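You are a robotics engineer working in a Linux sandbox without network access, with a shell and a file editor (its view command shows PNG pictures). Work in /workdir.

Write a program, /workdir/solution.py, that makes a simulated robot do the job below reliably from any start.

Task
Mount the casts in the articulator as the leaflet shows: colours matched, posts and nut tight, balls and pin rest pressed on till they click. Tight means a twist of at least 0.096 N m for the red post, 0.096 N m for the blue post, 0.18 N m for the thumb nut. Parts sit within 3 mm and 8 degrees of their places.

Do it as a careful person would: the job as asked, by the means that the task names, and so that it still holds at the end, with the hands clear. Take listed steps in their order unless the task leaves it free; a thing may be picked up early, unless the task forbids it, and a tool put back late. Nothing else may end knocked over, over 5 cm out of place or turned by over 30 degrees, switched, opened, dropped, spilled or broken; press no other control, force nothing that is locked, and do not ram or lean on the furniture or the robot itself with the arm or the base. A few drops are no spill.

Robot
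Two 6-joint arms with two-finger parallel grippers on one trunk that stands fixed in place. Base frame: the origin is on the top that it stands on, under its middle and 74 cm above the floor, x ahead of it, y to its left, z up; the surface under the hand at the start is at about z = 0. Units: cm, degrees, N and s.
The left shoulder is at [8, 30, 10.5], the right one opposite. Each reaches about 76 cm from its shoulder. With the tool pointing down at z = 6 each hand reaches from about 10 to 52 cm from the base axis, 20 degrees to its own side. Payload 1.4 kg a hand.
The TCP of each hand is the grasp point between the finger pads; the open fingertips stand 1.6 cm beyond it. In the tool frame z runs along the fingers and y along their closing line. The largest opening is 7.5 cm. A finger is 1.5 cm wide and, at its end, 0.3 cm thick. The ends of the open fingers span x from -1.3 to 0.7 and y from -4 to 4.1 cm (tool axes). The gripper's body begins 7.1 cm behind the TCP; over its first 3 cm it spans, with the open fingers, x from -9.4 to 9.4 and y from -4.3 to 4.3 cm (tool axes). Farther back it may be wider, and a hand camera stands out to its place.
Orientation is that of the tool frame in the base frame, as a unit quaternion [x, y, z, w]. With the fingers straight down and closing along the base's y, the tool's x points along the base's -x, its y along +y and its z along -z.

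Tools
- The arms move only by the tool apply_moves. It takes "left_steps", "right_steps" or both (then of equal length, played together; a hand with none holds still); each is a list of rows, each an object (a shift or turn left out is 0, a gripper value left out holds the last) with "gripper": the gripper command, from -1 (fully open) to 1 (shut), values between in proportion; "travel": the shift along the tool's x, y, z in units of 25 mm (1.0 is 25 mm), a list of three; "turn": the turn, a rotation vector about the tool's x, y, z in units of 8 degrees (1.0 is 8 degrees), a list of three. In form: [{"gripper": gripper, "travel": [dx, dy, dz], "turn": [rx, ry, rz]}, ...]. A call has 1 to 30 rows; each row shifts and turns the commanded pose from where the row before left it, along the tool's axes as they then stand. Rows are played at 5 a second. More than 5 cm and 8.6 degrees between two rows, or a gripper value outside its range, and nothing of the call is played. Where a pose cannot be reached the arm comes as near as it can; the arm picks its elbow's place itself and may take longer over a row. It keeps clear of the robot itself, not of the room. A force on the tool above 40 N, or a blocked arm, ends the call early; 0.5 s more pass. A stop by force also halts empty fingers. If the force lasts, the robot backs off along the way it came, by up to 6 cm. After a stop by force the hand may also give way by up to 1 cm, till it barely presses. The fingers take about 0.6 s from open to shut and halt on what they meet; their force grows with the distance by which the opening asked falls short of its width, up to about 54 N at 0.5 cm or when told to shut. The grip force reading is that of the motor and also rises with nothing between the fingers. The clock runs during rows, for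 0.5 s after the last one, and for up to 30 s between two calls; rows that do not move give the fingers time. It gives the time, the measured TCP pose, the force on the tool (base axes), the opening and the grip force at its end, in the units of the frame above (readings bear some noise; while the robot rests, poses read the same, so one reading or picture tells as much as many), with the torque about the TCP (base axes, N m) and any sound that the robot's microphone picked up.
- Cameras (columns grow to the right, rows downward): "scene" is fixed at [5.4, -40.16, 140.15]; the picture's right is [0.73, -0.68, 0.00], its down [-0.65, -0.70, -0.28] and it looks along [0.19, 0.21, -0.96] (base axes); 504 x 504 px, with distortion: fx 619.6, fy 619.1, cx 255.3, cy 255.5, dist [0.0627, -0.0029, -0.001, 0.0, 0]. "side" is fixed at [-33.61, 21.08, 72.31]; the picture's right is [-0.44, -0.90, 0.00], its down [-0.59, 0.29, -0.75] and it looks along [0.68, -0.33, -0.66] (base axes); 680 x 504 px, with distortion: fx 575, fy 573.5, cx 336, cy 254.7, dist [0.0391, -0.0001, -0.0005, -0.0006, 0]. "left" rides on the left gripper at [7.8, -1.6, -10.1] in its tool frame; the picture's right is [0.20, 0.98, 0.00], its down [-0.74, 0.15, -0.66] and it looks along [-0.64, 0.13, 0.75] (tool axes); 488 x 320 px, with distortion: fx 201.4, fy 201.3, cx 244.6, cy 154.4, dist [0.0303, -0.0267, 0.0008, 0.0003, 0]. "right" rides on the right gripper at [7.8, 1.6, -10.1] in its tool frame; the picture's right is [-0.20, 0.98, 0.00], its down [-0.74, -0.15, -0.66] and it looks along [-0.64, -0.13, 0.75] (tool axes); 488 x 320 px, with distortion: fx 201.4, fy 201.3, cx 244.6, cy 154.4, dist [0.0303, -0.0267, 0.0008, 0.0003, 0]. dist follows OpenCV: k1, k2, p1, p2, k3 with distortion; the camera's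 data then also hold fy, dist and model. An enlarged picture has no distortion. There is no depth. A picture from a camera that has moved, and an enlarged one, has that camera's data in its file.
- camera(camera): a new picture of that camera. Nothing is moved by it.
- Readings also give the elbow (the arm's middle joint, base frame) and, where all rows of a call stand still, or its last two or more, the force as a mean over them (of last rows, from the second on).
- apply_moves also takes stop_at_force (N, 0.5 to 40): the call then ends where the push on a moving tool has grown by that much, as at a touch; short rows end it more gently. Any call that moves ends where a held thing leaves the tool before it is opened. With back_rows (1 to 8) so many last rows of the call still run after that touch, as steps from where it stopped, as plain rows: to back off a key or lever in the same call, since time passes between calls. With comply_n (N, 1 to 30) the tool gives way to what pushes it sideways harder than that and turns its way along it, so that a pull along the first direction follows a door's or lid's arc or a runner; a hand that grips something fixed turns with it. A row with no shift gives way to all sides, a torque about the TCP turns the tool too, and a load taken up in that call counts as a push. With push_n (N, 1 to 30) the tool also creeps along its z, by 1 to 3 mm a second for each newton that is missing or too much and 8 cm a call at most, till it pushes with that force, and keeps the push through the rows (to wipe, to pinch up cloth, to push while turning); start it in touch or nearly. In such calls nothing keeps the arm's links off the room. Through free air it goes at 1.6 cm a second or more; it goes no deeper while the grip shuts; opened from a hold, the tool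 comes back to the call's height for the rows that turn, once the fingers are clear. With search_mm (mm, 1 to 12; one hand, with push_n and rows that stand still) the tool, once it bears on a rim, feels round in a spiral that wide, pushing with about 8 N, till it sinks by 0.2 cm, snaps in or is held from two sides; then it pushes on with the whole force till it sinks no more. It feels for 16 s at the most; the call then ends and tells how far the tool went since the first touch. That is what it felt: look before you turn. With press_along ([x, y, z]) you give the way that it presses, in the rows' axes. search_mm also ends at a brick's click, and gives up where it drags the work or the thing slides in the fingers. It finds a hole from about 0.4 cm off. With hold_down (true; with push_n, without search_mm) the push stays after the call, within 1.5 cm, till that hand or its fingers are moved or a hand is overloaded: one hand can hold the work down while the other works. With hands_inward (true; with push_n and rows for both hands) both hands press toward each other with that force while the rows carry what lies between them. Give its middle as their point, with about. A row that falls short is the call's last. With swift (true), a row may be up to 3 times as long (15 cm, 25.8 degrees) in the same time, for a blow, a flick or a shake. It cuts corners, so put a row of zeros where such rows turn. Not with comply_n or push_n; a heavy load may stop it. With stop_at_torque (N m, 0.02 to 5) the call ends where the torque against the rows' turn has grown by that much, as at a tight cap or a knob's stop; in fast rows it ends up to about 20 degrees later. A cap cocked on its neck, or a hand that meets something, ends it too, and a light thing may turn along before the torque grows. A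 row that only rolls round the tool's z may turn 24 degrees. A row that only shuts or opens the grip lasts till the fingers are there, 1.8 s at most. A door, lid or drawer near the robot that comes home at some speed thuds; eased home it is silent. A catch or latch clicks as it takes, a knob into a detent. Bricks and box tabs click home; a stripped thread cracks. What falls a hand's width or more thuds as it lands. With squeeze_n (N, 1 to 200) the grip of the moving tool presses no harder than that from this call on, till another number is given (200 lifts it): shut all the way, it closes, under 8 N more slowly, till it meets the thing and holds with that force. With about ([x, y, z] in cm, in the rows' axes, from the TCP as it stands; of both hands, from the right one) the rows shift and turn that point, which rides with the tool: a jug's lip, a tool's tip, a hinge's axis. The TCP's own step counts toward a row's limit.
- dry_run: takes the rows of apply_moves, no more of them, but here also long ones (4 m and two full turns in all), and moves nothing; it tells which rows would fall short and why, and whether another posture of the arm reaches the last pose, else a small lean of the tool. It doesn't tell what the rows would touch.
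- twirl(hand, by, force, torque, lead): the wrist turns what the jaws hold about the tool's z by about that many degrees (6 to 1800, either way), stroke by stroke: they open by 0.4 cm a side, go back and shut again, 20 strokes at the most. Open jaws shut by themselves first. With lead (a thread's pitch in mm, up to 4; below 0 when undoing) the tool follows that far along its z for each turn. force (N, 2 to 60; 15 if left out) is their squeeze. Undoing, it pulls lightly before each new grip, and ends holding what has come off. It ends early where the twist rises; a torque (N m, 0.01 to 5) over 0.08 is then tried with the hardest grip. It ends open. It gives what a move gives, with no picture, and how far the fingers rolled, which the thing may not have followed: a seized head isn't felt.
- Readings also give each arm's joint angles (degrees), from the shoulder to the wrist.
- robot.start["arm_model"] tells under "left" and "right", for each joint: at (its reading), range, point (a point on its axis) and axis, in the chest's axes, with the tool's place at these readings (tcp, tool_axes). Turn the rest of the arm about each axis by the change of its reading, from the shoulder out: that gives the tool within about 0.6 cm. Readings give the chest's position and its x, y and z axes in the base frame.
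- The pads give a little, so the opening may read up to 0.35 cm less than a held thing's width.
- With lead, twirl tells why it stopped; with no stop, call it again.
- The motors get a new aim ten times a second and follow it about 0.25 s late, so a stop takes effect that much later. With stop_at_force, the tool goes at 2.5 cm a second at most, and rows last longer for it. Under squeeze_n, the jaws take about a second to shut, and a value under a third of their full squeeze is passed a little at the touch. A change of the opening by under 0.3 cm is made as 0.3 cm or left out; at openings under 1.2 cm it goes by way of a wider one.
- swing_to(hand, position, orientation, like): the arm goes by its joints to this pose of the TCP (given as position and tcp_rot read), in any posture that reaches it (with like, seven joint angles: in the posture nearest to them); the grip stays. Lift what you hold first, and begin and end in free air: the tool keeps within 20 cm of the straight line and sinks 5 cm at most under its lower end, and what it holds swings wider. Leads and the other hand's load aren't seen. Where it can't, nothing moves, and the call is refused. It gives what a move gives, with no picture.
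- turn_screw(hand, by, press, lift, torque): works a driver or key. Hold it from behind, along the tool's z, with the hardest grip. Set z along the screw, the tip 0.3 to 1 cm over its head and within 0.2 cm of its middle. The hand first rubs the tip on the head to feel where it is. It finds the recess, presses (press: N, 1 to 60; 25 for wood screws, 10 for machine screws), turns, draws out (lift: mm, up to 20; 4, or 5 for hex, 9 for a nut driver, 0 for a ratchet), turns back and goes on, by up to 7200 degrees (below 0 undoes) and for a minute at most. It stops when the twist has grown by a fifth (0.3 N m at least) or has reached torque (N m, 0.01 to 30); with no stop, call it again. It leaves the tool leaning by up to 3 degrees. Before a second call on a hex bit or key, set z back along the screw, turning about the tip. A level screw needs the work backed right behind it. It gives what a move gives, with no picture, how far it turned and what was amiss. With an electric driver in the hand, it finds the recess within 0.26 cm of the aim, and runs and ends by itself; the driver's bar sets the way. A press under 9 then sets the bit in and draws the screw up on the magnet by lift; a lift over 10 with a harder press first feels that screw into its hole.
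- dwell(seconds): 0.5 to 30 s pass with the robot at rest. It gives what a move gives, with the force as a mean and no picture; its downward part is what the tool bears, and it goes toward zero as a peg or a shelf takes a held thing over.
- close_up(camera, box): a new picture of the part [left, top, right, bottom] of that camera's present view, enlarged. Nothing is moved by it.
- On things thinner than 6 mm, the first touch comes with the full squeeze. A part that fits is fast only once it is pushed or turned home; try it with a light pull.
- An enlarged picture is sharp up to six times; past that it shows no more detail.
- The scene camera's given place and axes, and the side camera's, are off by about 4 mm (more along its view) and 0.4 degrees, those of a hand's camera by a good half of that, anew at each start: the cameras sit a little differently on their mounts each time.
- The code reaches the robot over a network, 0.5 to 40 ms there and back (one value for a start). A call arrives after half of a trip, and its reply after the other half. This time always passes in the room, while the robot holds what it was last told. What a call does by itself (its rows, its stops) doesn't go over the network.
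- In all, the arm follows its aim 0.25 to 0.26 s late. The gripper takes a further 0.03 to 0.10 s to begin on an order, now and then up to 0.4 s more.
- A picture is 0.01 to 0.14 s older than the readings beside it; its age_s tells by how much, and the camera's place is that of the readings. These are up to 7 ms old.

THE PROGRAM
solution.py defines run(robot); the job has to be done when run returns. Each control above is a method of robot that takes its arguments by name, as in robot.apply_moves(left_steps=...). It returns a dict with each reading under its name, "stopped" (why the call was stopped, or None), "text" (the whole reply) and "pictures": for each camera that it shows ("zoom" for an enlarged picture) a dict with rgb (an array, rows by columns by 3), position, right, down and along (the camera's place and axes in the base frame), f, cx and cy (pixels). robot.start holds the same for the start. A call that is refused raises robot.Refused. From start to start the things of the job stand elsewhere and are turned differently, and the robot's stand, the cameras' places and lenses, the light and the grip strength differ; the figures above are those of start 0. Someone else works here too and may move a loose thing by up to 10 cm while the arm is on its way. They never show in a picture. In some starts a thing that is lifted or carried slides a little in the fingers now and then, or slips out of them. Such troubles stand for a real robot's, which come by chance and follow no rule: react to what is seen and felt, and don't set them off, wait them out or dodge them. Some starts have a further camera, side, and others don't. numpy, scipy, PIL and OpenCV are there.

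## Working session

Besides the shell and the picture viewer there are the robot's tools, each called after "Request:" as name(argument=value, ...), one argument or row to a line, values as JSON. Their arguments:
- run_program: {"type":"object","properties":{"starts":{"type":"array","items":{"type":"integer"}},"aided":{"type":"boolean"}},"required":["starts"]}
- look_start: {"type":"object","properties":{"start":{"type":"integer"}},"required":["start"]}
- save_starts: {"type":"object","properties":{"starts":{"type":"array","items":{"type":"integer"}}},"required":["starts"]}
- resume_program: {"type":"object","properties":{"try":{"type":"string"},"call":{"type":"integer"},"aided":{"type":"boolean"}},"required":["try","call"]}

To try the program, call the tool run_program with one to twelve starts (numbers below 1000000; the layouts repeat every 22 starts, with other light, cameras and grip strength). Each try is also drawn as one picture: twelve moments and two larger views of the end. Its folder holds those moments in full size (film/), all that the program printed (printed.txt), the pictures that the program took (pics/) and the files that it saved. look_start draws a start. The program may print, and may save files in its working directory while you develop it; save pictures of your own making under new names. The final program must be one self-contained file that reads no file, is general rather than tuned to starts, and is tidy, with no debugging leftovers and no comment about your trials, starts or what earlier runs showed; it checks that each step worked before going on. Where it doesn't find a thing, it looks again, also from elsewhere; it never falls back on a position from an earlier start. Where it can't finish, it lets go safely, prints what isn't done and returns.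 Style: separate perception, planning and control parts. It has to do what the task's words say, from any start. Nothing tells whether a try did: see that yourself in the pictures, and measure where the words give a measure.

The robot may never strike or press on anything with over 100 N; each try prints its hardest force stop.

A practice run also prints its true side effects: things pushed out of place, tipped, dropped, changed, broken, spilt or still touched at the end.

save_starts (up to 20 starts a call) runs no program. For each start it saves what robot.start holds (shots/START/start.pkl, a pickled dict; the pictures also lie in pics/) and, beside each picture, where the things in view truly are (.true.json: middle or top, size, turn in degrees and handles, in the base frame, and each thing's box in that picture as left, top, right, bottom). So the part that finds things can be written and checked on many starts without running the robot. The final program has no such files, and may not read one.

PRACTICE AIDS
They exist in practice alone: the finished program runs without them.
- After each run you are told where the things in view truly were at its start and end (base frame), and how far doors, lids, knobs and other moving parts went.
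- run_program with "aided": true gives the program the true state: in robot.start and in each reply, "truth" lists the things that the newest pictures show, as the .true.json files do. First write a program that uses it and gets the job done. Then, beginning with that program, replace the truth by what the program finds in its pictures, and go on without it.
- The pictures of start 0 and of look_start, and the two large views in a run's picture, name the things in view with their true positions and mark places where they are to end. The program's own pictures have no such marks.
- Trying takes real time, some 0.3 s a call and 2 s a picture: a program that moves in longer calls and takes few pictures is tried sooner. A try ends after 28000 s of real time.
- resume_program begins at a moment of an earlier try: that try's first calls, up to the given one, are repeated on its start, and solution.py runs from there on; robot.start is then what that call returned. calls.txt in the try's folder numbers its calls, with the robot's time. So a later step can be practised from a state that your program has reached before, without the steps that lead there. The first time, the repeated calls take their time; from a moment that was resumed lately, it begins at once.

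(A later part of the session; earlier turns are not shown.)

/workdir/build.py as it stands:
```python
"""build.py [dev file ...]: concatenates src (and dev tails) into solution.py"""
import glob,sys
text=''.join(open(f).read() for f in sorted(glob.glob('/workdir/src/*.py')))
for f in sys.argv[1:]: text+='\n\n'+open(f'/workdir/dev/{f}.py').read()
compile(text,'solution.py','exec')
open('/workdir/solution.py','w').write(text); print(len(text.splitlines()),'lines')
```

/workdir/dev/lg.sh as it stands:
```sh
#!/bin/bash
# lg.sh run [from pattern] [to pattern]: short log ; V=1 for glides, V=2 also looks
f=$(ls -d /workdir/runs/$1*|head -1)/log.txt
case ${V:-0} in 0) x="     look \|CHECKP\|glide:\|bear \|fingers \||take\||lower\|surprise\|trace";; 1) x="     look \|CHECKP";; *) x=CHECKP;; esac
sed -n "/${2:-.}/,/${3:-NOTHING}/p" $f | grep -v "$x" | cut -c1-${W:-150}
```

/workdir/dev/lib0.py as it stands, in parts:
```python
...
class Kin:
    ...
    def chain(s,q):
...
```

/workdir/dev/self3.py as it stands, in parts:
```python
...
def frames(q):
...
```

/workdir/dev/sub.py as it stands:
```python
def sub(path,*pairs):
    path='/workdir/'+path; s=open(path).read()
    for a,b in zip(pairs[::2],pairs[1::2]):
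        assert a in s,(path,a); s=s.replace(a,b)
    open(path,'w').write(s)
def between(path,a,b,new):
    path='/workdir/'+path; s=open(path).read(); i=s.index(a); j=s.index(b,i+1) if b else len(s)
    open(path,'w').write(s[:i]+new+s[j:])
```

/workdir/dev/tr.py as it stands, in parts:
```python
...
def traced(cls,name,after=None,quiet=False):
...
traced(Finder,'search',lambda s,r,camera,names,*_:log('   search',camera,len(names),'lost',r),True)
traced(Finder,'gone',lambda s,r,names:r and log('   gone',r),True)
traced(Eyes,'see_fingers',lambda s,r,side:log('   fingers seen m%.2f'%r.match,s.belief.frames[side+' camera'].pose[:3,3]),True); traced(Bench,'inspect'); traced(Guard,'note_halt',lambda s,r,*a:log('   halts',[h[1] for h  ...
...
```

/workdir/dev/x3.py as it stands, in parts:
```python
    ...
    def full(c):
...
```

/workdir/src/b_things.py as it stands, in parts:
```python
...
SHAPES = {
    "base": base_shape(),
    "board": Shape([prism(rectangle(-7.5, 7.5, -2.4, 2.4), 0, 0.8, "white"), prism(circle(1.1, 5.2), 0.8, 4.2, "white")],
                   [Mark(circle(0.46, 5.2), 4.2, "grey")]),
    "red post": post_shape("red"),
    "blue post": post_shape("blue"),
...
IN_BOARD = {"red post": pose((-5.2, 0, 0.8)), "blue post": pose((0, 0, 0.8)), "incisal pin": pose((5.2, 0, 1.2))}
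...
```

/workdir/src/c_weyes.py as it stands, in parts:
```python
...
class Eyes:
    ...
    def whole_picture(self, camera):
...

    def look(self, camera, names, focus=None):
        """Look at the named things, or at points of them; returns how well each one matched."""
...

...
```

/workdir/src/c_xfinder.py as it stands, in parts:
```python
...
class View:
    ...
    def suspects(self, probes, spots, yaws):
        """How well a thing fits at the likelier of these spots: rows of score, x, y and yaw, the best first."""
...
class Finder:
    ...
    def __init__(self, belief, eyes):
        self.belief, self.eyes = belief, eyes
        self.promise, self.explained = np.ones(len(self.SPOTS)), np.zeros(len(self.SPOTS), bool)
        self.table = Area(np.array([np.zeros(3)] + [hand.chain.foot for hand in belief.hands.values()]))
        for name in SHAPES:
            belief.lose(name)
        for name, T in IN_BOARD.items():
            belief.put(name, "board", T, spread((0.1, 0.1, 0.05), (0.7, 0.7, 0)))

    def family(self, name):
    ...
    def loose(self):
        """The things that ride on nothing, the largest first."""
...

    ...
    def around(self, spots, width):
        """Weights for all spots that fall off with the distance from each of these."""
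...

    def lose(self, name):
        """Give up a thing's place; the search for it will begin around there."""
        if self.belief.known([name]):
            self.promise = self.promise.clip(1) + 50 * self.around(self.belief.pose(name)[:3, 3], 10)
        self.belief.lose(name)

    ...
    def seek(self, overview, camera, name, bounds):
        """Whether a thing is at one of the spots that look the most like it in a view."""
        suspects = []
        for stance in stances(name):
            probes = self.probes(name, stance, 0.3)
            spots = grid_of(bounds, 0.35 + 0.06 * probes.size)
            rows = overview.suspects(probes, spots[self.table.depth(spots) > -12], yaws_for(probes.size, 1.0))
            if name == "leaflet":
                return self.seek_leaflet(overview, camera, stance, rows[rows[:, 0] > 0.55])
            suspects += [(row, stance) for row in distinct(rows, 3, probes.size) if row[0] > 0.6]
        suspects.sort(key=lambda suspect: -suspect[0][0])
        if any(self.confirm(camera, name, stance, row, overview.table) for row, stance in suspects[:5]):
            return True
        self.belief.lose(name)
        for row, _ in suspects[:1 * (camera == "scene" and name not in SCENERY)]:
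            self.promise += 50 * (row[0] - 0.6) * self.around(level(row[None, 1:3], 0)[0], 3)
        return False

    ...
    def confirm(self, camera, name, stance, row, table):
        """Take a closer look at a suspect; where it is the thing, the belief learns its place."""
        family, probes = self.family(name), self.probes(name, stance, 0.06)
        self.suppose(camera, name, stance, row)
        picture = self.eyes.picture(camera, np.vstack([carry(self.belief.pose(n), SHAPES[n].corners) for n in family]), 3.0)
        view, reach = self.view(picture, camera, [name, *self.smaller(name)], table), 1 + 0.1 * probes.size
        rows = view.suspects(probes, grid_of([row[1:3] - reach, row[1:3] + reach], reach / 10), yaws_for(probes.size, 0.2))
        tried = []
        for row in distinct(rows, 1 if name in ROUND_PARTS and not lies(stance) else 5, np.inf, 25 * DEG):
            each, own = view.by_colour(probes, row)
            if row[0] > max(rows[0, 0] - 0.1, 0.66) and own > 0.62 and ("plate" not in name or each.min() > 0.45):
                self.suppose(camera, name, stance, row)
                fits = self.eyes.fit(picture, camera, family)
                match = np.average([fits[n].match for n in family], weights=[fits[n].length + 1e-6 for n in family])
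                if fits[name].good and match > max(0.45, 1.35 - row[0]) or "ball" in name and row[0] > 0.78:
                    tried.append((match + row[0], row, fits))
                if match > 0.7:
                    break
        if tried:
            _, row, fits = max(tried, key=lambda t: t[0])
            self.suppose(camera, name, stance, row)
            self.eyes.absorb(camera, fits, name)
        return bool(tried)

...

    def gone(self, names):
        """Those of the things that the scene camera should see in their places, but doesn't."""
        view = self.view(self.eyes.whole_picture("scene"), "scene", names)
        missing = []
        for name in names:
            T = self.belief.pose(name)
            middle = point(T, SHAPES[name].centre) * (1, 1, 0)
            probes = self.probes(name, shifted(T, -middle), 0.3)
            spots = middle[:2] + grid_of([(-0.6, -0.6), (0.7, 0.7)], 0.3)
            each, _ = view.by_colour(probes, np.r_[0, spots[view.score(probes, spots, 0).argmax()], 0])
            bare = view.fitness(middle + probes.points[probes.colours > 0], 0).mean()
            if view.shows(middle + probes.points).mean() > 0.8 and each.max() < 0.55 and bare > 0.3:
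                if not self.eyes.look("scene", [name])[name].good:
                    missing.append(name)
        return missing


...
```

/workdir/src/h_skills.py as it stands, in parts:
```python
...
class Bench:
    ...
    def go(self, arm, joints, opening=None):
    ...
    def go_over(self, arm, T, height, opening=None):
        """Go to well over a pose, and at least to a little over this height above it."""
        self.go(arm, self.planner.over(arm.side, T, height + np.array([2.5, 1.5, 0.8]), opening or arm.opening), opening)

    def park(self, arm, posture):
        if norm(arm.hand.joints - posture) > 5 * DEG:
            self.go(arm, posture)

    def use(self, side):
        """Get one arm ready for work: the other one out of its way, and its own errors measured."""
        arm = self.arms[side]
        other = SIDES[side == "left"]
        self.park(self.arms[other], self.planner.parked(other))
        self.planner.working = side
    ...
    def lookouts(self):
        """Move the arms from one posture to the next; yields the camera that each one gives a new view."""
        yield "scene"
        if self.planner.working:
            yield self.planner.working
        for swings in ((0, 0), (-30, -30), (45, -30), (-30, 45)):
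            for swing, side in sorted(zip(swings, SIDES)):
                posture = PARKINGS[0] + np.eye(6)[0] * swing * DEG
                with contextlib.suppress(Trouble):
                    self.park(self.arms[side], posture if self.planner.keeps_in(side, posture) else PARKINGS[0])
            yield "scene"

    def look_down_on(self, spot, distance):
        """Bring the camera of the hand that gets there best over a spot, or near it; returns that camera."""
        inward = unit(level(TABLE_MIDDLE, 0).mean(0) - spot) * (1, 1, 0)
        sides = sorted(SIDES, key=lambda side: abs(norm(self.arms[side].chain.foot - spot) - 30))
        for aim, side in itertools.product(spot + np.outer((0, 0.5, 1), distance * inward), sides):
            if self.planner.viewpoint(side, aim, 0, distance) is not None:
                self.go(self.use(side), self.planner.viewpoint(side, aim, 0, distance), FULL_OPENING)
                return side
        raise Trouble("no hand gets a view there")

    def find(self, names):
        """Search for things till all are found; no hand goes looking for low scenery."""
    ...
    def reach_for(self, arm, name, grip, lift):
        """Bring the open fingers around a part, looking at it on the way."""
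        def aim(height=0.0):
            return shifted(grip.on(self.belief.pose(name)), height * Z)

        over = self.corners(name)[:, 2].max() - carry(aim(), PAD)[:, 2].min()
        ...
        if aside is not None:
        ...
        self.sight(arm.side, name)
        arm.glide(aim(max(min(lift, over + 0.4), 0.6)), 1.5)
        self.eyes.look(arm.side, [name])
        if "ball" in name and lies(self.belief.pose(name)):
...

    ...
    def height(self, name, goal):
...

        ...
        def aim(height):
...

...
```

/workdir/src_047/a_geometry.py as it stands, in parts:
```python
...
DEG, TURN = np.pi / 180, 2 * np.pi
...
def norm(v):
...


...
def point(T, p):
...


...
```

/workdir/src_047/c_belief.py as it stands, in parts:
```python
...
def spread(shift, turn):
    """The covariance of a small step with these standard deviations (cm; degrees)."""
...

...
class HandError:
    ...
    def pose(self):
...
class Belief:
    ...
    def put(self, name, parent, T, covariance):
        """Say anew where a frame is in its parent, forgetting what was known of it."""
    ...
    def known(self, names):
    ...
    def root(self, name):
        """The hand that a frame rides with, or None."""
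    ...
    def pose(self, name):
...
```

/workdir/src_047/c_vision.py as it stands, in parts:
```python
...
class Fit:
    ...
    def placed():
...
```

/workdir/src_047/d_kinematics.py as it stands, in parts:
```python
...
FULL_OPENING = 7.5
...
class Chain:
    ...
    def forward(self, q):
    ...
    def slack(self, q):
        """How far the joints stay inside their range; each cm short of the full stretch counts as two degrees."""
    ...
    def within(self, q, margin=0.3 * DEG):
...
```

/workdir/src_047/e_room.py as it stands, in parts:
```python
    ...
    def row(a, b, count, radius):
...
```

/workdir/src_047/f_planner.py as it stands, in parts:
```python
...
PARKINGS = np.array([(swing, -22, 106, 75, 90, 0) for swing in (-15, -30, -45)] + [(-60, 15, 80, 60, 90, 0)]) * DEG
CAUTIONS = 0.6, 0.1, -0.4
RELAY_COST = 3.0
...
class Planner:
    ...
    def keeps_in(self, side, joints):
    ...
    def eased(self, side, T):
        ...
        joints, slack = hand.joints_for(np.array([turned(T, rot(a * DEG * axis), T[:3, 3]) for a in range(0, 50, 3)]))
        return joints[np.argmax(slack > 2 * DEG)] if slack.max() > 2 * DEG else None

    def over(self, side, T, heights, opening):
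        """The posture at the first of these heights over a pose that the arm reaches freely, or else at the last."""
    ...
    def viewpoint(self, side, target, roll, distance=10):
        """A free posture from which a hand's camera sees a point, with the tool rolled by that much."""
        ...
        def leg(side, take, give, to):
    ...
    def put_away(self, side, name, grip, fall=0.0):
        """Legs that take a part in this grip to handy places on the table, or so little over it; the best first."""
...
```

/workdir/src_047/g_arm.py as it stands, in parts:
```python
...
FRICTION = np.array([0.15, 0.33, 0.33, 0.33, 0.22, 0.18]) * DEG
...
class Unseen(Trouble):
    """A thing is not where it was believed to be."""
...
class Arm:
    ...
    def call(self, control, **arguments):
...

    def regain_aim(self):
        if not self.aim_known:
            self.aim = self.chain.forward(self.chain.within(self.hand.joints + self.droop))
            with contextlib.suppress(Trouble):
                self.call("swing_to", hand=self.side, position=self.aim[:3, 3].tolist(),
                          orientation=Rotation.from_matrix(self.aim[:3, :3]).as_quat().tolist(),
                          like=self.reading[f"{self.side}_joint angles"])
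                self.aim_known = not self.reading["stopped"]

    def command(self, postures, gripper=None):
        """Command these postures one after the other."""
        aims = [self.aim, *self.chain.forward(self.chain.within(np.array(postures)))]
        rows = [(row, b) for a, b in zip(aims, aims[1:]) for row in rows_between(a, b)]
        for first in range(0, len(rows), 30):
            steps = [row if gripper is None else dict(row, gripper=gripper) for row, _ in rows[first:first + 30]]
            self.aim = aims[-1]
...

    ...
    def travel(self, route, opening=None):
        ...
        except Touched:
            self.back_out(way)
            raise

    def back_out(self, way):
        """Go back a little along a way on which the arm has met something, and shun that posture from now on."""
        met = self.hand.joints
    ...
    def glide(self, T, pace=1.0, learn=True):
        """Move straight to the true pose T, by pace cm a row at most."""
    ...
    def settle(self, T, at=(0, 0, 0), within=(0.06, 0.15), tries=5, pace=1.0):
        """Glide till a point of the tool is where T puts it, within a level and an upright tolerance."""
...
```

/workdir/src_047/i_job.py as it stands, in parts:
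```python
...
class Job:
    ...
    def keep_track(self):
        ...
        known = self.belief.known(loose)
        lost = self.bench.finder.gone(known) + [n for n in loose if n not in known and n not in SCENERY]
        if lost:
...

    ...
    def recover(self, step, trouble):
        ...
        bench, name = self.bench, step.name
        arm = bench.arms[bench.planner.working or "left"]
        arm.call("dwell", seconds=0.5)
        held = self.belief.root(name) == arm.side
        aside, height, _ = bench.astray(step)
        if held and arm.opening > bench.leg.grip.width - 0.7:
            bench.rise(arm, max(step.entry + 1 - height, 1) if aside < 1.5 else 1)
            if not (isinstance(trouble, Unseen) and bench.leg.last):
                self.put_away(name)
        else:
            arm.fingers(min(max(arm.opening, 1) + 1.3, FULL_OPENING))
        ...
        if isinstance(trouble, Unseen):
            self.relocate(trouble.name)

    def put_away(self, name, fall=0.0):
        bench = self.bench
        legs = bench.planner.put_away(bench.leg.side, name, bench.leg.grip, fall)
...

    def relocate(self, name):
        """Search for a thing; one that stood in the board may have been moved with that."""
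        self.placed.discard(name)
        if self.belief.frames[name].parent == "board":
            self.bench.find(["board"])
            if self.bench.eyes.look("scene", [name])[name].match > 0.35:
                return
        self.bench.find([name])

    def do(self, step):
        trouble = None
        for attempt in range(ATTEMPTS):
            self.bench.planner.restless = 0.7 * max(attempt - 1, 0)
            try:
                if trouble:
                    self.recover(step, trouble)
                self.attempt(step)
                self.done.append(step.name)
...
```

```bash
cd /workdir; sed -n 215,262p runs/047_start185/log.txt | cut -c1-230
```

```text
[284 452s]     look l blue ball m0.86 l11 d0.26
[284 452s]   truth blue ball [37.1, 13.6, 0.9] yaw 167.0 tilt 90 [0.0, 1.8] belief [37.32 13.72  0.89] yaw 167.2 tilt 90.0
[285 453s]    fingers 1.75 32.0 {'squeeze_n': 35}
[287 454s]     look l blue ball m0.66 l7 d0.33
[287 454s]    in hand [ 0.04  0.02 -0.14  0.44  1.28 -0.3 ]
[287 454s] |||set_down left blue ball .
[289 456s]     look l blue ball m0.72 l8 d0.21
[292 459s]    glide: miss [ 0.07 -0.05  1.05] F [ 2.1 -1.5  7.1] (0.9, 92)
[293 461s]    glide: miss [ 0.09 -0.06  1.37] F [-0.4 -1.2  8.5] (0.9, 92)
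[293 461s]   truth blue ball [31.9, 2.9, 1.8] yaw 151.0 tilt 92 [0.9, 2.8] belief [32.12  2.98  1.41] yaw 134.7 tilt 90.1
[294 462s]    fingers 3.15 0.1 {}
[296 463s]     look l blue ball m0.59 l11 d0.56
[296 463s]   truth blue ball [31.7, 2.5, 0.9] yaw -151.0 tilt 90 [-0.2, 2.0] belief [32.02  2.9   0.89] yaw 130.0 tilt 90.0
[296 463s]    plan leg(right grip(tilt 90) [21.29 -9.    0.89] c2.4 relay) -14.999999999999998
[297 469s] ||take right blue ball grip(tilt 90)
[299 474s]     look r blue ball m0.92 l9 d0.47
[301 477s]     look r blue ball m0.89 l11 d0.34
[303 478s]     look r blue ball m0.90 l11 d0.35
[304 478s]    dip 90 90
[305 479s]     > apply_moves {'stopped': 'stopped in row 2 (right hand): the force on the tool passed its limit at 40 N (the readings are from after the stop); the commanded pose is now the measured one', 'stops so far': '1, the h
[305 479s] |||||TROUBLE in glide : the right arm was stopped in row 2 (right hand): the force on the tool passed its limit at 40 N (the readings are from after the stop); the commanded pose is now the measured one @ ['glide', 'com
[305 479s] |recover blue ball the right arm was stopped in row 2 (right hand): the force on the tool passed its limit at 40 N (the readings are from after the stop); the commanded pose is now the measured one
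[306 480s]     > dwell {'stops so far': '1, the hardest at 40 N'}
[306 480s]    astray 26.33 -8.41 90.0
[307 481s]     > apply_moves {'stops so far': '1, the hardest at 40 N'}
[307 481s]    fingers 4.44 0.1 {}
[308 482s]     > apply_moves {'stops so far': '1, the hardest at 40 N'}
[310 482s]     look s orange plate m0.02 l31 d0.24 | base m0.58 l13 d0.05
[310 482s]    gone ['orange plate']
[310 482s] ||find [orange plate]
[311 482s]       at truth orange plate shows 0.26 score 0.87 top [ 0.85 36.17  4.97  1.48]
[312 482s]       confirm scene orange plate MISSED off 0.9 score 0.85 ['best 0.80(array([0.4 , 0.99, 0.89], dtype=float32), np.float64(0.8437502828838208))']
[313 482s]    search scene 1 lost ['orange plate']
[314 482s]       at truth orange plate shows 0.85 score 0.92 top [ 0.88 35.66  4.45  0.74]
[315 482s]    search right 1 lost []
[315 482s]    plan leg(left grip(tilt 90) [29.91  5.09  0.89] c0.8 relay) -14.999999999999998
[316 492s]     > swing_to {'stops so far': '1, the hardest at 40 N'}
[317 497s]     > apply_moves {'stops so far': '1, the hardest at 40 N'}
[317 497s] ||take left blue ball grip(tilt 90)
[318 500s]     > apply_moves {'stops so far': '1, the hardest at 40 N'}
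[319 500s]     look l blue ball m0.84 l8 d0.35
[320 503s]     > apply_moves {'stops so far': '1, the hardest at 40 N'}
[321 503s]     look l blue ball m0.92 l9 d0.09
[322 504s]     > apply_moves {'stops so far': '1, the hardest at 40 N'}
[323 504s]     look l blue ball m0.89 l10 d0.15
[324 504s]    dip 90 90
[325 505s]     > apply_moves {'stops so far': '1, the hardest at 40 N'}
[326 506s]     > apply_moves {'stops so far': '1, the hardest at 40 N'}
```

```bash
cd /workdir; sed -n 96,108p src/c_belief.py; sed -n 141,170p src/c_belief.py; python3 - <<'E'
import sys; sys.path.insert(0,'dev')
from sub import *
# finder
sub('src/c_xfinder.py',
'''        for name, T in IN_BOARD.items():
            belief.put(name, "board", T, spread((0.1, 0.1, 0.05), (0.7, 0.7, 0)))
''','''        for name in IN_BOARD:
            self.put_in_board(name)

    def put_in_board(self, name):
        self.belief.put(name, "board", IN_BOARD[name], spread((0.1, 0.1, 0.05), (0.7, 0.7, 0)))
''',
'''        self.promise, self.explained = np.ones(len(self.SPOTS)), np.zeros(len(self.SPOTS), bool)
''','''        self.promise, self.explained = np.ones(len(self.SPOTS)), np.zeros(len(self.SPOTS), bool)
        self.last_seen = {}
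''',
'''            self.promise = self.promise.clip(1) + 50 * self.around(self.belief.pose(name)[:3, 3], 10)
''','''            self.last_seen[name] = point(self.belief.pose(name), SHAPES[name].centre)
            self.promise = self.promise.clip(1) + 50 * self.around(self.last_seen[name], 10)
''',
'''        suspects.sort(key=lambda suspect: -suspect[0][0])
''','''        last = self.last_seen.get(name, np.full(3, np.inf))
        suspects.sort(key=lambda suspect: -suspect[0][0] - 0.15 * (norm(suspect[0][1:3] - last[:2]) < 12))
''',
'''                if fits[name].good and match > max(0.45, 1.35 - row[0]) or "ball" in name and row[0] > 0.78:
''','''                shown = fits[name].good and sum(fits[n].length for n in family) > 1.5 * SHAPES[name].radius
                if shown and match > max(0.45, 1.35 - row[0]) or "ball" in name and row[0] > 0.78:
''',
'''    def gone(self, names):
        """Those of the things that the scene camera should see in their places, but doesn't."""
        view = self.view(self.eyes.whole_picture("scene"), "scene", names)
''','''    def gone(self, camera, names):
        """Those of the things that a camera should see in their places, but doesn't."""
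        view = self.view(self.eyes.whole_picture(camera), camera, names)
''',
'''                if not self.eyes.look("scene", [name])[name].good:
                    missing''','''                if not self.eyes.look(camera, [name])[name].good:
                    missing''')
# bench
sub('src/h_skills.py',
'''        """Go to well over a pose, and at least to a little over this height above it."""
        self.go(arm, self.planner.over(arm.side, T, height + np.array([2.5, 1.5, 0.8]), opening or arm.opening), opening)
''','''        """Go to well over a pose, and at least to a little over this height above it."""
        self.go(arm, self.planner.over(arm.side, T, height + np.array([2.5, 1.5, 0.8]), opening or arm.opening), opening)
        if T[2, 3] < 7:
            self.look_round(arm)

    def look_round(self, arm):
        """Before a hand goes down among loose things, make sure that none of them has been moved."""
        near = [n for n in self.belief.known(self.finder.loose()) if norm((self.belief.pose(n) - arm.pose)[:2, 3]) < 24]
        for camera in ("scene", arm.side):
            for name in self.finder.gone(camera, near):
                raise Unseen(name)
''',
'''        """Move the arms from one posture to the next; yields the camera that each one gives a new view."""
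''','''        """Move the arms from one posture to the next; yields the camera that each one gives a new view.

        While it isn't known where the leaflet stands, the hands keep above its height.
        """
''',
'''                posture = PARKINGS[0] + np.eye(6)[0] * swing * DEG
                with contextlib.suppress(Trouble):
                    self.park(self.arms[side], posture if self.planner.keeps_in(side, posture) else PARKINGS[0])
''','''                home = PARKINGS[0] if self.belief.known(["leaflet"]) else RAISED
                posture = home + np.eye(6)[0] * swing * DEG
                with contextlib.suppress(Trouble):
                    self.park(self.arms[side], posture if self.planner.keeps_in(side, posture) else home)
''',
'''                self.go(self.use(side), self.planner.viewpoint(side, aim, 0, distance), FULL_OPENING)
''','''                opening = None if self.planner.held(side) else FULL_OPENING
                self.go(self.use(side), self.planner.viewpoint(side, aim, 0, distance), opening)
''',
'''        arm.glide(aim(max(min(lift, over + 0.4), 0.6)), 1.5)
''','''        arm.settle(aim(max(min(lift, over + 0.4), 0.6)), within=(0.3, 0.5), tries=3, pace=1.5)
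''')
sub('src/f_planner.py','CAUTIONS = 0.6','RAISED = np.array([-15, -22, 84, 75, 90, 0]) * DEG\nCAUTIONS = 0.6')
# arm
between('src/g_arm.py','    def regain_aim','    def command','''    def regain_aim(self):
        """Each relative move takes the commanded pose a little astray; where it has gone far, set it anew."""
        if not self.aim_known or np.abs(self.droop).max() > 0.5 * DEG:
            self.swing(self.hand.joints)

    def swing(self, joints):
        """Command a posture that is very near outright."""
        self.aim, self.droop = self.chain.forward(self.chain.within(joints)), np.zeros(6)
        with contextlib.suppress(Trouble):
            self.call("swing_to", hand=self.side, position=self.aim[:3, 3].tolist(),
                      orientation=Rotation.from_matrix(self.aim[:3, :3]).as_quat().tolist(),
                      like=self.reading[f"{self.side}_joint angles"])
            self.aim_known = not self.reading["stopped"]

''')
sub('src/g_arm.py','''            self.back_out(way)
            raise
''','''            self.back_out(way)
            raise
        if (np.abs(self.hand.joints - way[-1]) > FRICTION + 0.3 * DEG).any():
            self.swing(way[-1])
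''')
# job
sub('src/i_job.py','self.bench.finder.gone(known)','self.bench.finder.gone("scene", known)',
'''        arm = bench.arms[bench.planner.working or "left"]
        arm.call("dwell", seconds=0.5)
        held = self.belief.root(name) == arm.side
''','''        held = self.belief.root(name)
        arm = bench.arms[held or bench.planner.working or "left"]
        arm.call("dwell", seconds=0.5)
''',
'''            if not (isinstance(trouble, Unseen) and bench.leg.last):
                self.put_away(name)
''','',
'''            self.relocate(trouble.name)
''','''            self.relocate(trouble.name)
        if self.belief.root(name) and not (isinstance(trouble, Unseen) and bench.leg.last):
            self.put_away(name)
''')
between('src/i_job.py','    def relocate','    def do(','''    def relocate(self, name):
        """Search for a thing; one that stood in the board may have been moved with that."""
        bench, in_board = self.bench, self.belief.frames[name].parent == "board"
        self.placed.discard(name)
        if in_board:
            bench.find(["board"])
            if bench.eyes.look("scene", [name])[name].match > 0.35:
                return
        try:
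            bench.find([name])
        except Trouble:
            if in_board:
                bench.finder.put_in_board(name)
                bench.finder.lose("board")
            raise

''')
sub('dev/tr.py',"traced(Finder,'gone',lambda s,r,names:r and log('   gone',r),True)","traced(Finder,'gone',lambda s,r,cam,names:r and log('   gone',cam,r),True); traced(Arm,'swing',lambda s,r,q:log('   swing',s.side,((s.hand.joints-q)/DEG).round(1)),True)")
E
python3 build.py; python3 dev/lint.py | tail -5
```

```text
    def put(self, name, parent, T, covariance):
        """Say anew where a frame is in its parent, forgetting what was known of it."""
        at = self.frames[name].at if name in self.frames else self._grow(6)
        self.frames[name] = Frame(parent, T, at)
        self._reset(at, covariance)

    def lose(self, name):
        """Forget where a thing is. Till it is found again it lies far under the floor, with all that rides on it."""
        self.put(name, None, pose(-1000 * Z), np.zeros((6, 6)))

    def known(self, names):
        return [name for name in names if self.pose(name)[2, 3] > -100]

    def hang(self, name, parent):
        """Let a frame ride with another parent from now on."""
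        T, slope = self.relative(name, parent)
        frame = self.frames[name]
        self.covariance[frame.at] = slope @ self.covariance
        self.covariance[:, frame.at] = self.covariance @ slope.T
        frame.parent, frame.pose = parent, T

    def follow(self, side, reading):
        """Take a hand's new reading."""
        hand = self.hands[side]
        joints = read_joints(hand.chain, reading, side)
        way = norm((joints - hand.joints) * JOINT_WEIGHTS)
        hand.play = np.clip(hand.play - (joints - hand.joints), -hand.PLAY, hand.PLAY)
        hand.joints = joints
        kept = np.exp(-(way + min(10 * way, 2)) / 20)
        hand.values[-6:] *= kept
        self._fade(hand.wandering, kept, np.diag(hand.WANDER ** 2))

    def root(self, name):
        """The hand that a frame rides with, or None."""
        return self.root(self.frames[name].parent) if name in self.frames else name

    def pose(self, name):
        if name is None or name in self.hands:
            return self.hands[name].pose if name else np.eye(4)
        return self.pose(self.frames[name].parent) @ self.frames[name].pose

    def _slope(self, name):
        slope = np.zeros((6, len(self.covariance)))
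3181 lines
attr? close_up 890
attr? equations 1221
attr? Refused 2325
attr? vertices 1221
long lines 41 of 3181
```

```bash
cd /workdir; grep -n "TROUBLE" runs/047_start184/log.txt runs/047_start186/log.txt runs/047_start188/log.txt runs/047_start196/log.txt runs/047_start189/log.txt| cut -c6-260; W=200 dev/lg.sh 047_start184 "^.73[0-9] " "^.77[0-9] " | head -50
```

```text
047_start184/log.txt:316:[436 748s] |||||TROUBLE in glide : the right arm touched something @ ['glide', 'command', 'call']
047_start184/log.txt:587:[747 1038s] ||||TROUBLE in reach_for : the left arm does not reach there @ ['reach_for', 'go_over', 'go']
047_start184/log.txt:593:[751 1044s] ||||TROUBLE in reach_for : the left arm does not reach there @ ['reach_for', 'go_over', 'go']
047_start184/log.txt:599:[755 1049s] ||||TROUBLE in reach_for : the left arm does not reach there @ ['reach_for', 'go_over', 'go']
047_start184/log.txt:618:[778 1077s] ||||TROUBLE in set_down : a part slipped out of the left hand @ ['set_down', 'go_over', 'go', 'travel', 'command', 'call']
047_start186/log.txt:453:[592 744s] |||||TROUBLE in line_up : something holds the right hand back @ ['line_up', 'hold_at', 'settle']
047_start186/log.txt:633:[774 945s] |||||TROUBLE in sight : the upper arm is not where it was @ ['sight']
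047_start186/log.txt:726:[872 1044s] |||||TROUBLE in glide : the left arm does not reach there @ ['glide', '_postures']
047_start188/log.txt:21:[42 84s] |||TROUBLE in calibrate : the base is not where it was @ ['calibrate']
047_start196/log.txt:453:[535 722s] ||||TROUBLE in reach_for : the right arm came too near to the robot @ ['reach_for', 'go_over', 'go', 'travel', 'command', 'call']
047_start196/log.txt:462:[543 734s] ||||TROUBLE in reach_for : the right arm came too near to the robot @ ['reach_for', 'go_over', 'go', 'travel', 'command', 'call']
047_start196/log.txt:468:[546 736s] |||TROUBLE in glide : the right arm came too near to the robot @ ['glide', 'command', 'call']
047_start196/log.txt:555:[641 838s] ||||TROUBLE in lower : a part slipped out of the left hand @ ['lower', 'go_over', 'go', 'travel', 'command', 'call']
047_start189/log.txt:131:[178 274s] |||||TROUBLE in line_up : something holds the left hand back @ ['line_up', 'hold_at', 'settle']
047_start189/log.txt:151:[198 298s] |||||TROUBLE in sight : the red post lies otherwise than was thought @ ['sight']
[739 1032s]    = orange plate: true xy [-0.09  0.24] z [11.0, 14.0] yaw 0 tilt 0 | belief [-0.07  0.13  0.85] yaw -0.2 tilt 0.0
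[743 1035s]    sank to -0.03 True [-0.09  0.06  0.  ] 10.1 0
[743 1035s]    = orange plate: true xy [-0.12  0.15] z [10.1, 13.2] yaw 0 tilt 0 | belief [-0.11  0.04 -0.03] yaw -0.2 tilt 0.2
[746 1038s]    astray 0.01 -0.03 0.2
[746 1038s] DONE orange plate cpu 321 02:50
[746 1038s]    = orange plate: true xy [-0.12  0.15] z [10.1, 13.2] yaw 0 tilt 0 | belief [-0.12  0.06 -0.02] yaw 0.0 tilt 0.1
[746 1038s] do upper arm
[747 1038s]    plan leg(left grip(tilt 30) [32. -9.  0.] c7.1 relay) -14.999999999999998
[747 1038s] ||||TROUBLE in reach_for : the left arm does not reach there @ ['reach_for', 'go_over', 'go']
[747 1038s] |recover upper arm the left arm does not reach there
[748 1042s]    astray 26.74 -10.82 154.4
[751 1044s]    plan leg(left grip(tilt 30) [32. -9.  0.] c7.0 relay) -14.999999999999998
[751 1044s] ||||TROUBLE in reach_for : the left arm does not reach there @ ['reach_for', 'go_over', 'go']
[751 1044s] |recover upper arm the left arm does not reach there
[752 1047s]    astray 26.74 -10.82 154.4
[755 1049s]    plan leg(left grip(tilt 30) [32. -9.  0.] c7.6 relay) -14.999999999999998
[755 1049s] ||||TROUBLE in reach_for : the left arm does not reach there @ ['reach_for', 'go_over', 'go']
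[755 1049s] |recover upper arm the left arm does not reach there
[756 1052s]    astray 26.74 -10.82 154.4
[759 1054s]    plan leg(left grip(tilt -40) [17. -3.  0.] c9.2 relay) -14.999999999999998
[774 1070s]   truth upper arm [58.4, 19.4, 0.8] yaw -41.0 tilt 0 [0.0, 1.6] belief [57.77 19.55  0.79] yaw -40.6 tilt 0.1
```

```bash
cd /workdir; V=2 W=210 dev/lg.sh 047_start186 "^.58[0-9] " "^.59[4-9] " | tail -22; echo ......; V=2 W=200 dev/lg.sh 047_start186 "^.76[6-9] " "^.78[0-9] " | head -30; echo ......; V=2 W=200 dev/lg.sh 047_start186 "^.86[0-9] " "^.87[5-9] " | head -30
```

```text
[583 737s]     look r lower cast m0.68 l47 d0.07 | green plate m0.62 l20 d0.28 | base m0.80 l23 d0.12
[587 740s]     look r lower cast m0.67 l47 d0.05 | green plate m0.78 l13 d0.17 | base m0.76 l23 d0.11
[587 740s]    = lower cast: true xy [ 0.07 -0.23] z [3.2, 7.1] yaw 0 tilt 1 | belief [ 0.08 -0.08  0.94] yaw 0.0 tilt 0.4
[588 741s]    glide: miss [0.39 0.08 0.59] F [1.4 6.  5.1] (3.1, 1)
[589 741s]     look r lower cast m0.69 l47 d0.10 | green plate m0.88 l11 d0.07 | base m0.56 l27 d0.19
[589 741s]    sank to 0.73 False [ 0.12 -0.09  0.  ] 3.1 1
[590 742s]    glide: miss [ 0.12 -0.03 -0.16] F [-1.3  1.1 -3.4] (3.1, 1)
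[592 744s] |||||TROUBLE in line_up : something holds the right hand back @ ['line_up', 'hold_at', 'settle']
[592 744s] |recover lower cast something holds the right hand back
[593 745s]    astray 0.73 0.91 1.1
[594 746s] |||set_down right lower cast .
......
[766 934s]     look l upper arm m0.86 l45 d0.07
[766 934s]   truth upper arm [19.5, -3.0, 0.8] yaw -180.0 tilt 0 [0.0, 1.6] belief [20.08 -2.82  0.79] yaw -179.8 tilt 0.0
[766 934s]    plan leg(right grip(tilt -30) [36.43 10.69 10.85] c3.8 last) -14.999999999999998
[767 938s] ||take right upper arm grip(tilt -30)
[769 941s]     look r upper arm m0.03 l184 d0.17 | base m0.78 l44 d0.20
[771 945s]     look r upper arm m0.02 l161 d0.22 | base m0.84 l65 d0.49
[772 945s]       at truth upper arm shows 0.78 score 0.68 top [ 0.65 16.73 -7.52  3.14]
[773 945s]       confirm right upper arm MISSED off 1.0 score 0.65 ['best 0.65(array([0.77, 0.46], dtype=float32), np.float64(0.6148666872953374))']
[773 945s]    search right 1 lost ['upper arm']
[774 945s]     look r upper arm m0.04 l159 d1.03 | base m0.81 l67 d0.06
[774 945s] |||||TROUBLE in sight : the upper arm is not where it was @ ['sight']
[774 945s] |recover upper arm the upper arm is not where it was
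[775 950s]    astray 21.47 -10.83 35.9
[776 951s]    fingers 4.89 0.0 {}
[777 952s] ||find [upper arm]
[778 952s]       at truth upper arm shows 0.04 score 0.60 top [ 0.66  2.25 32.78  4.76]
[781 952s]    search scene 1 lost ['upper arm']
......
[860 1031s]     look l upper arm m0.75 l33 d0.07 | incisal pin m0.69 l14 d0.10
[861 1033s]    glide: miss [-0.08  0.08 -0.03] F [ 2.3 -2.2 -0.2] (2.7, 1)
[862 1033s]     look l upper arm m0.70 l34 d0.07 | incisal pin m0.72 l14 d0.02 | base m0.82 l14 d0.07
[862 1033s]    sank to 0.07 True [-0. -0.  0.] 2.7 1
[862 1033s]    = incisal pin: true xy [0.22 0.08] z [2.7, 14.3] yaw 50 tilt 1 | belief [0.24 0.01 0.07] yaw 49.3 tilt 0.4
[863 1034s]    fingers 2.7 0.1 {}
[865 1035s]     look l upper arm m0.75 l29 d0.03 | incisal pin m0.68 l16 d0.13
[865 1035s]    astray 0.17 0.02 0.2
[865 1035s] DONE incisal pin cpu 173 02:49
[865 1035s]    = incisal pin: true xy [0.22 0.08] z [2.7, 14.3] yaw 50 tilt 0 | belief [ 0.1  -0.03 -0.02] yaw 49.8 tilt 0.4
[865 1035s] do thumb nut
[866 1035s]    plan leg(left grip(tilt 10) [36.39 10.71 12.05] c3.3 last) -14.999999999999998
[866 1035s] ||take left thumb nut grip(tilt 10)
[868 1041s]     look l thumb nut m0.90 l7 d0.20
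[870 1044s]     look l thumb nut m0.52 l15 d0.52
[871 1044s]       at truth thumb nut shows 0.91 score 0.99 top [ 0.99 18.67 14.43  1.18]
[872 1044s]    search left 1 lost []
[872 1044s] |||||TROUBLE in glide : the left arm does not reach there @ ['glide', '_postures']
[872 1044s] |recover thumb nut the left arm does not reach there
[873 1045s]    astray 18.02 -12.04 0.0
[874 1046s]    fingers 5.4 0.1 {}
[876 1048s]    plan leg(left grip(tilt 10) [36.39 10.71 12.05] c3.2 last) -14.999999999999998
```

```bash
cd /workdir; V=2 W=230 dev/lg.sh 047_start188 "^.3[0-9] " "^.5[0-9] " | head -30; echo ......; V=2 W=260 dev/lg.sh 047_start196 "^.53[0-9] " "^.55[0-9] " | head -36
```

```text
[31 65s]       at truth lower cast shows 1.00 score 0.97 top [  0.98  41.4  -35.23   3.4 ]
[32 65s]    search scene 2 lost ['putty tub']
[34 72s]    search scene 1 lost ['putty tub']
[37 78s]    search scene 1 lost ['putty tub']
[37 78s] do blue post
[39 81s] ||calibrate right
[41 84s]    fingers seen m0.66 [  7.95   1.48 -10.22]
[42 84s]     look r base m0.43 l270 d1.92
[42 84s] |||TROUBLE in calibrate : the base is not where it was @ ['calibrate']
[42 84s] |recover blue post the base is not where it was
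[43 88s]    astray 33.43 -0.71 0.1
[44 88s]    fingers 7.5 0.0 {}
[45 90s] ||find [base]
[46 90s]       at truth base shows 0.27 score 0.55 top [ 0.62 43.43 -6.62  1.71]
[47 90s]    search scene 1 lost ['base']
[48 90s]       at truth base shows 0.91 score 0.93 top [ 0.94 30.56  8.23  4.57]
[49 90s]    search right 1 lost []
[50 90s] ||calibrate right
......
[530 706s]    fingers 7.48 0.0 {}
[532 708s]     look l lower cast m0.71 l20 d0.26 | green plate m0.93 l0 d0.19
[532 708s]    astray 0.07 0.03 0.6
[532 708s] DONE lower cast cpu 111 02:40
[532 708s]    = lower cast: true xy [0.05 0.02] z [2.5, 6.2] yaw 0 tilt 0 | belief [0.05 0.03 0.01] yaw 0.1 tilt 0.2
[532 708s] do wax bite
[533 708s]    plan leg(right grip(tilt 20) [14. 12.  0.] c1.5 relay) -14.999999999999998
[534 716s] ||take right wax bite grip(tilt 20)
[535 722s]     > apply_moves {'right hand out of reach, approached as far as the arm can': "row 26 (row 26: the arm would meet the robot's body; short by 0.5 cm and 2.0 degrees)"}
[535 722s]    halts [np.float64(0.4604766845703125)]
[535 722s] ||||TROUBLE in reach_for : the right arm came too near to the robot @ ['reach_for', 'go_over', 'go', 'travel', 'command', 'call']
[535 722s] |recover wax bite the right arm came too near to the robot
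[536 723s]    astray 42.33 -5.78 149.0
[537 724s]    fingers 7.51 0.1 {}
[539 725s]    plan leg(right grip(tilt 20) [14. 12.  0.] c1.5 relay) -14.999999999999998
[539 725s] ||take right wax bite grip(tilt 20)
[542 731s]     look r wax bite m0.83 l33 d0.51
[543 734s]     > apply_moves {'right hand out of reach, approached as far as the arm can': "row 11 (row 11: the arm would meet the robot's body; short by 0.8 cm and 2.0 degrees)"}
[543 734s]    halts [np.float64(0.4604766845703125), np.float64(0.2602557348887489)]
[543 734s] ||||TROUBLE in reach_for : the right arm came too near to the robot @ ['reach_for', 'go_over', 'go', 'travel', 'command', 'call']
[543 734s] |recover wax bite the right arm came too near to the robot
[544 735s]    astray 42.28 -5.77 149.4
[545 736s]    fingers 7.51 0.1 {}
[546 736s]     > apply_moves {'right hand out of reach, approached as far as the arm can': "row 1 (row 1: the arm would meet the robot's body; short by 1.0 cm and 0.0 degrees)"}
[546 736s]    halts [np.float64(0.4604766845703125), np.float64(0.2602557348887489), np.float64(-0.029845787616173014)]
[546 736s] |||TROUBLE in glide : the right arm came too near to the robot @ ['glide', 'command', 'call']
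[547 736s]    plan leg(right grip(tilt 0) [14.  3.  0.] c1.0 relay) -14.999999999999998
[547 736s] ||take right wax bite grip(tilt 0)
[550 742s]     look r wax bite m0.84 l42 d0.24
```

```bash
cd /workdir; python3 - <<'E'
import sys; sys.path.insert(0,'dev')
from sub import *
sub('src/f_planner.py','''        return joints[np.argmax(slack > 2 * DEG)] if slack.max() > 2 * DEG else None''',
'''        return joints[np.argmax(slack >= min(slack.max(), 2 * DEG))] if slack.max() > 0 else None''')
E
cd dev; cat t13.py | head -30; timeout 500 python3 t13.py 23 14 109 2>&1 | tail -30
```

```text
from fake import *
A=[]
_fit=Eyes.fit
def fit(s,pic,cam,names):
    f=_fit(s,pic,cam,names); fr=sys._getframe(1).f_locals; n=names[0]; row=fr['row']; tr=Spy.truth.get(n)
    T=s.belief.pose(cam+' camera')@f[n].pose; y=np.arctan2(T[1,2],T[0,2]) if lies(T) and n!='leaflet' else yaw_of(T)
    ok='?' if tr is None or n=='leaflet' else 'F' if norm(row[1:3]-tr['centre'][:2])>3 else 'T' if (abs(wrap((y-tr['yaw']*DEG)*(1+(n=='beam'))))<.3 and lies(T)==(tr['tilt']>45)) or (n in ROUND_PARTS and tr['tilt']<45) else 'y'
    A.append((n,ok,row[0],np.average([f[k].match for k in names],weights=[f[k].length+1e-6 for k in names]),fr['own'],L)); return f
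Eyes.fit=fit
for L in [int(a) for a in sys.argv[1:]] or FAKES:
    r=Fake(L); J=r.bench(); t=time.process_time()
    names=[n for n in SHAPES if n not in IN_BOARD]
    lost=J.finder.search('scene',names); row=[]
    for n in J.belief.known(SHAPES):
        if n not in Spy.truth or n=='leaflet': continue
        T=J.belief.pose(n); tr=Spy.truth[n]; d=point(T,SHAPES[n].centre)[:2]-tr['centre'][:2]
        if n=='base': d0=d
        dy=wrap((np.arctan2(T[1,2],T[0,2]) if lies(T) else yaw_of(T))-tr['yaw']*DEG)/DEG
        if n in ROUND_PARTS and not lies(T): dy=0
        if n=='beam': dy=(dy+90)%180-90
        if norm(d-d0)>.6 or abs(dy)>5: row.append(n+' %.1f,%.1f,%.0f'%(*d,dy))
    print(L,'lost',[(n,np.round(Spy.truth[n]['centre'][:2]).tolist() if n in Spy.truth else None) for n in lost],'%.0fs %d shots'%(time.process_time()-t,r.shots),'cam',step_of(inverse(J.eyes.lenses['scene'].read_pose)@J.belief.pose('scene camera'))/U6,'OFF',row,'gone',J.finder.gone([n for n in J.belief.known(SHAPES) if n not in IN_BOARD]),flush=True)
for n in SHAPES:
    rows=sorted([a for a in A if a[0]==n],key=lambda a:(a[1],-a[2]-a[3]))
    if rows: print('%12s'%n,' '.join(f'{a[1]}{a[2]*100:.0f}/{a[3]*100:.0f}/{a[4]*100:.0f}' for k,a in enumerate(rows) if a[1] in 'T?' or sum(b[1]==a[1] for b in rows[:k])<4))
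Traceback (most recent call last):
  File "/workdir/dev/t13.py", line 13, in <module>
    lost=J.finder.search('scene',names); row=[]
  File "sol", line 1323, in search
  File "sol", line 1340, in seek
  File "sol", line 1366, in seek_leaflet
  File "/workdir/dev/t13.py", line 8, in fit
    A.append((n,ok,row[0],np.average([f[k].match for k in names],weights=[f[k].length+1e-6 for k in names]),fr['own'],L)); return f
                                                                                                            ~~^^^^^^^
KeyError: "local variable ''own'' is not defined"
```

```bash
cd /workdir/dev; sed -i "s/fr\['own'\]/fr.get('own',0)/; s/J.finder.gone(\[n/J.finder.gone('scene',[n/; s/row=fr\['row'\]/row=fr.get('row',np.zeros(4))/" t13.py; (timeout 550 python3 t13.py 23 14 109 124 116 122 > /tmp/a.txt 2>&1 & timeout 550 python3 t13.py 151 105 118 155 104 148 > /tmp/b.txt 2>&1; wait); grep -h "lost\|Error" /tmp/a.txt /tmp/b.txt | cut -c1-330
```

```text
23 lost [('blue ball', [22.0, 43.0])] 57s 20 shots cam [ 0.03  0.08  0.4  -0.05 -0.31  0.17] OFF [] gone []
14 lost [] 45s 16 shots cam [ 0.08 -0.05 -0.61  0.18 -0.26  0.05] OFF [] gone []
109 lost [('board', None), ('green plate', [22.0, 26.0])] 50s 15 shots cam [-0.13 -0.05  0.24 -0.22  0.11 -0.12] OFF ['red ball 1.4,0.0,0'] gone []
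124 lost [] 50s 16 shots cam [ 0.05 -0.07 -0.14  0.15 -0.24  0.22] OFF [] gone []
116 lost [('board', None), ('green plate', [24.0, 34.0])] 38s 15 shots cam [ 0.02  0.08  0.43  0.2   0.04 -0.07] OFF [] gone []
122 lost [('pin rest', [41.0, 48.0])] 64s 18 shots cam [-0.06  0.17  0.15 -0.37 -0.15  0.19] OFF [] gone []
151 lost [('wax box', None), ('board', [23.0, 32.0]), ('putty tub', [62.0, -41.0])] 37s 16 shots cam [ 0.04  0.05  0.3   0.13 -0.22  0.03] OFF [] gone []
105 lost [('wax box', None), ('upper arm', [44.0, 41.0]), ('beam', [32.0, 41.0]), ('pin rest', [18.0, 26.0])] 49s 22 shots cam [-0.04  0.12  1.24 -0.33 -0.05 -0.01] OFF [] gone []
118 lost [('green plate', [25.0, 32.0])] 40s 15 shots cam [ 0.03  0.02 -0.32  0.69 -0.    0.09] OFF [] gone []
155 lost [('orange plate', [33.0, -38.0]), ('blue ball', [22.0, 43.0])] 58s 20 shots cam [ 0.03  0.07  1.03  0.2  -0.49  0.05] OFF [] gone []
104 lost [('wax box', None), ('pin rest', [36.0, 42.0]), ('thumb nut', [40.0, -44.0])] 48s 19 shots cam [-0.01  0.02  0.17  0.3   0.02  0.11] OFF [] gone []
148 lost [('wax box', None), ('pin rest', [36.0, 42.0]), ('thumb nut', [40.0, -44.0])] 46s 20 shots cam [ 0.01 -0.09 -0.42 -0.06 -0.33  0.21] OFF [] gone []
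```

```bash
cd /workdir; python3 build.py spy tr trf && python3 dev/lint.py | tail -3
```

```text
3375 lines
attr? Refused 2325
attr? vertices 1221
long lines 41 of 3181
```

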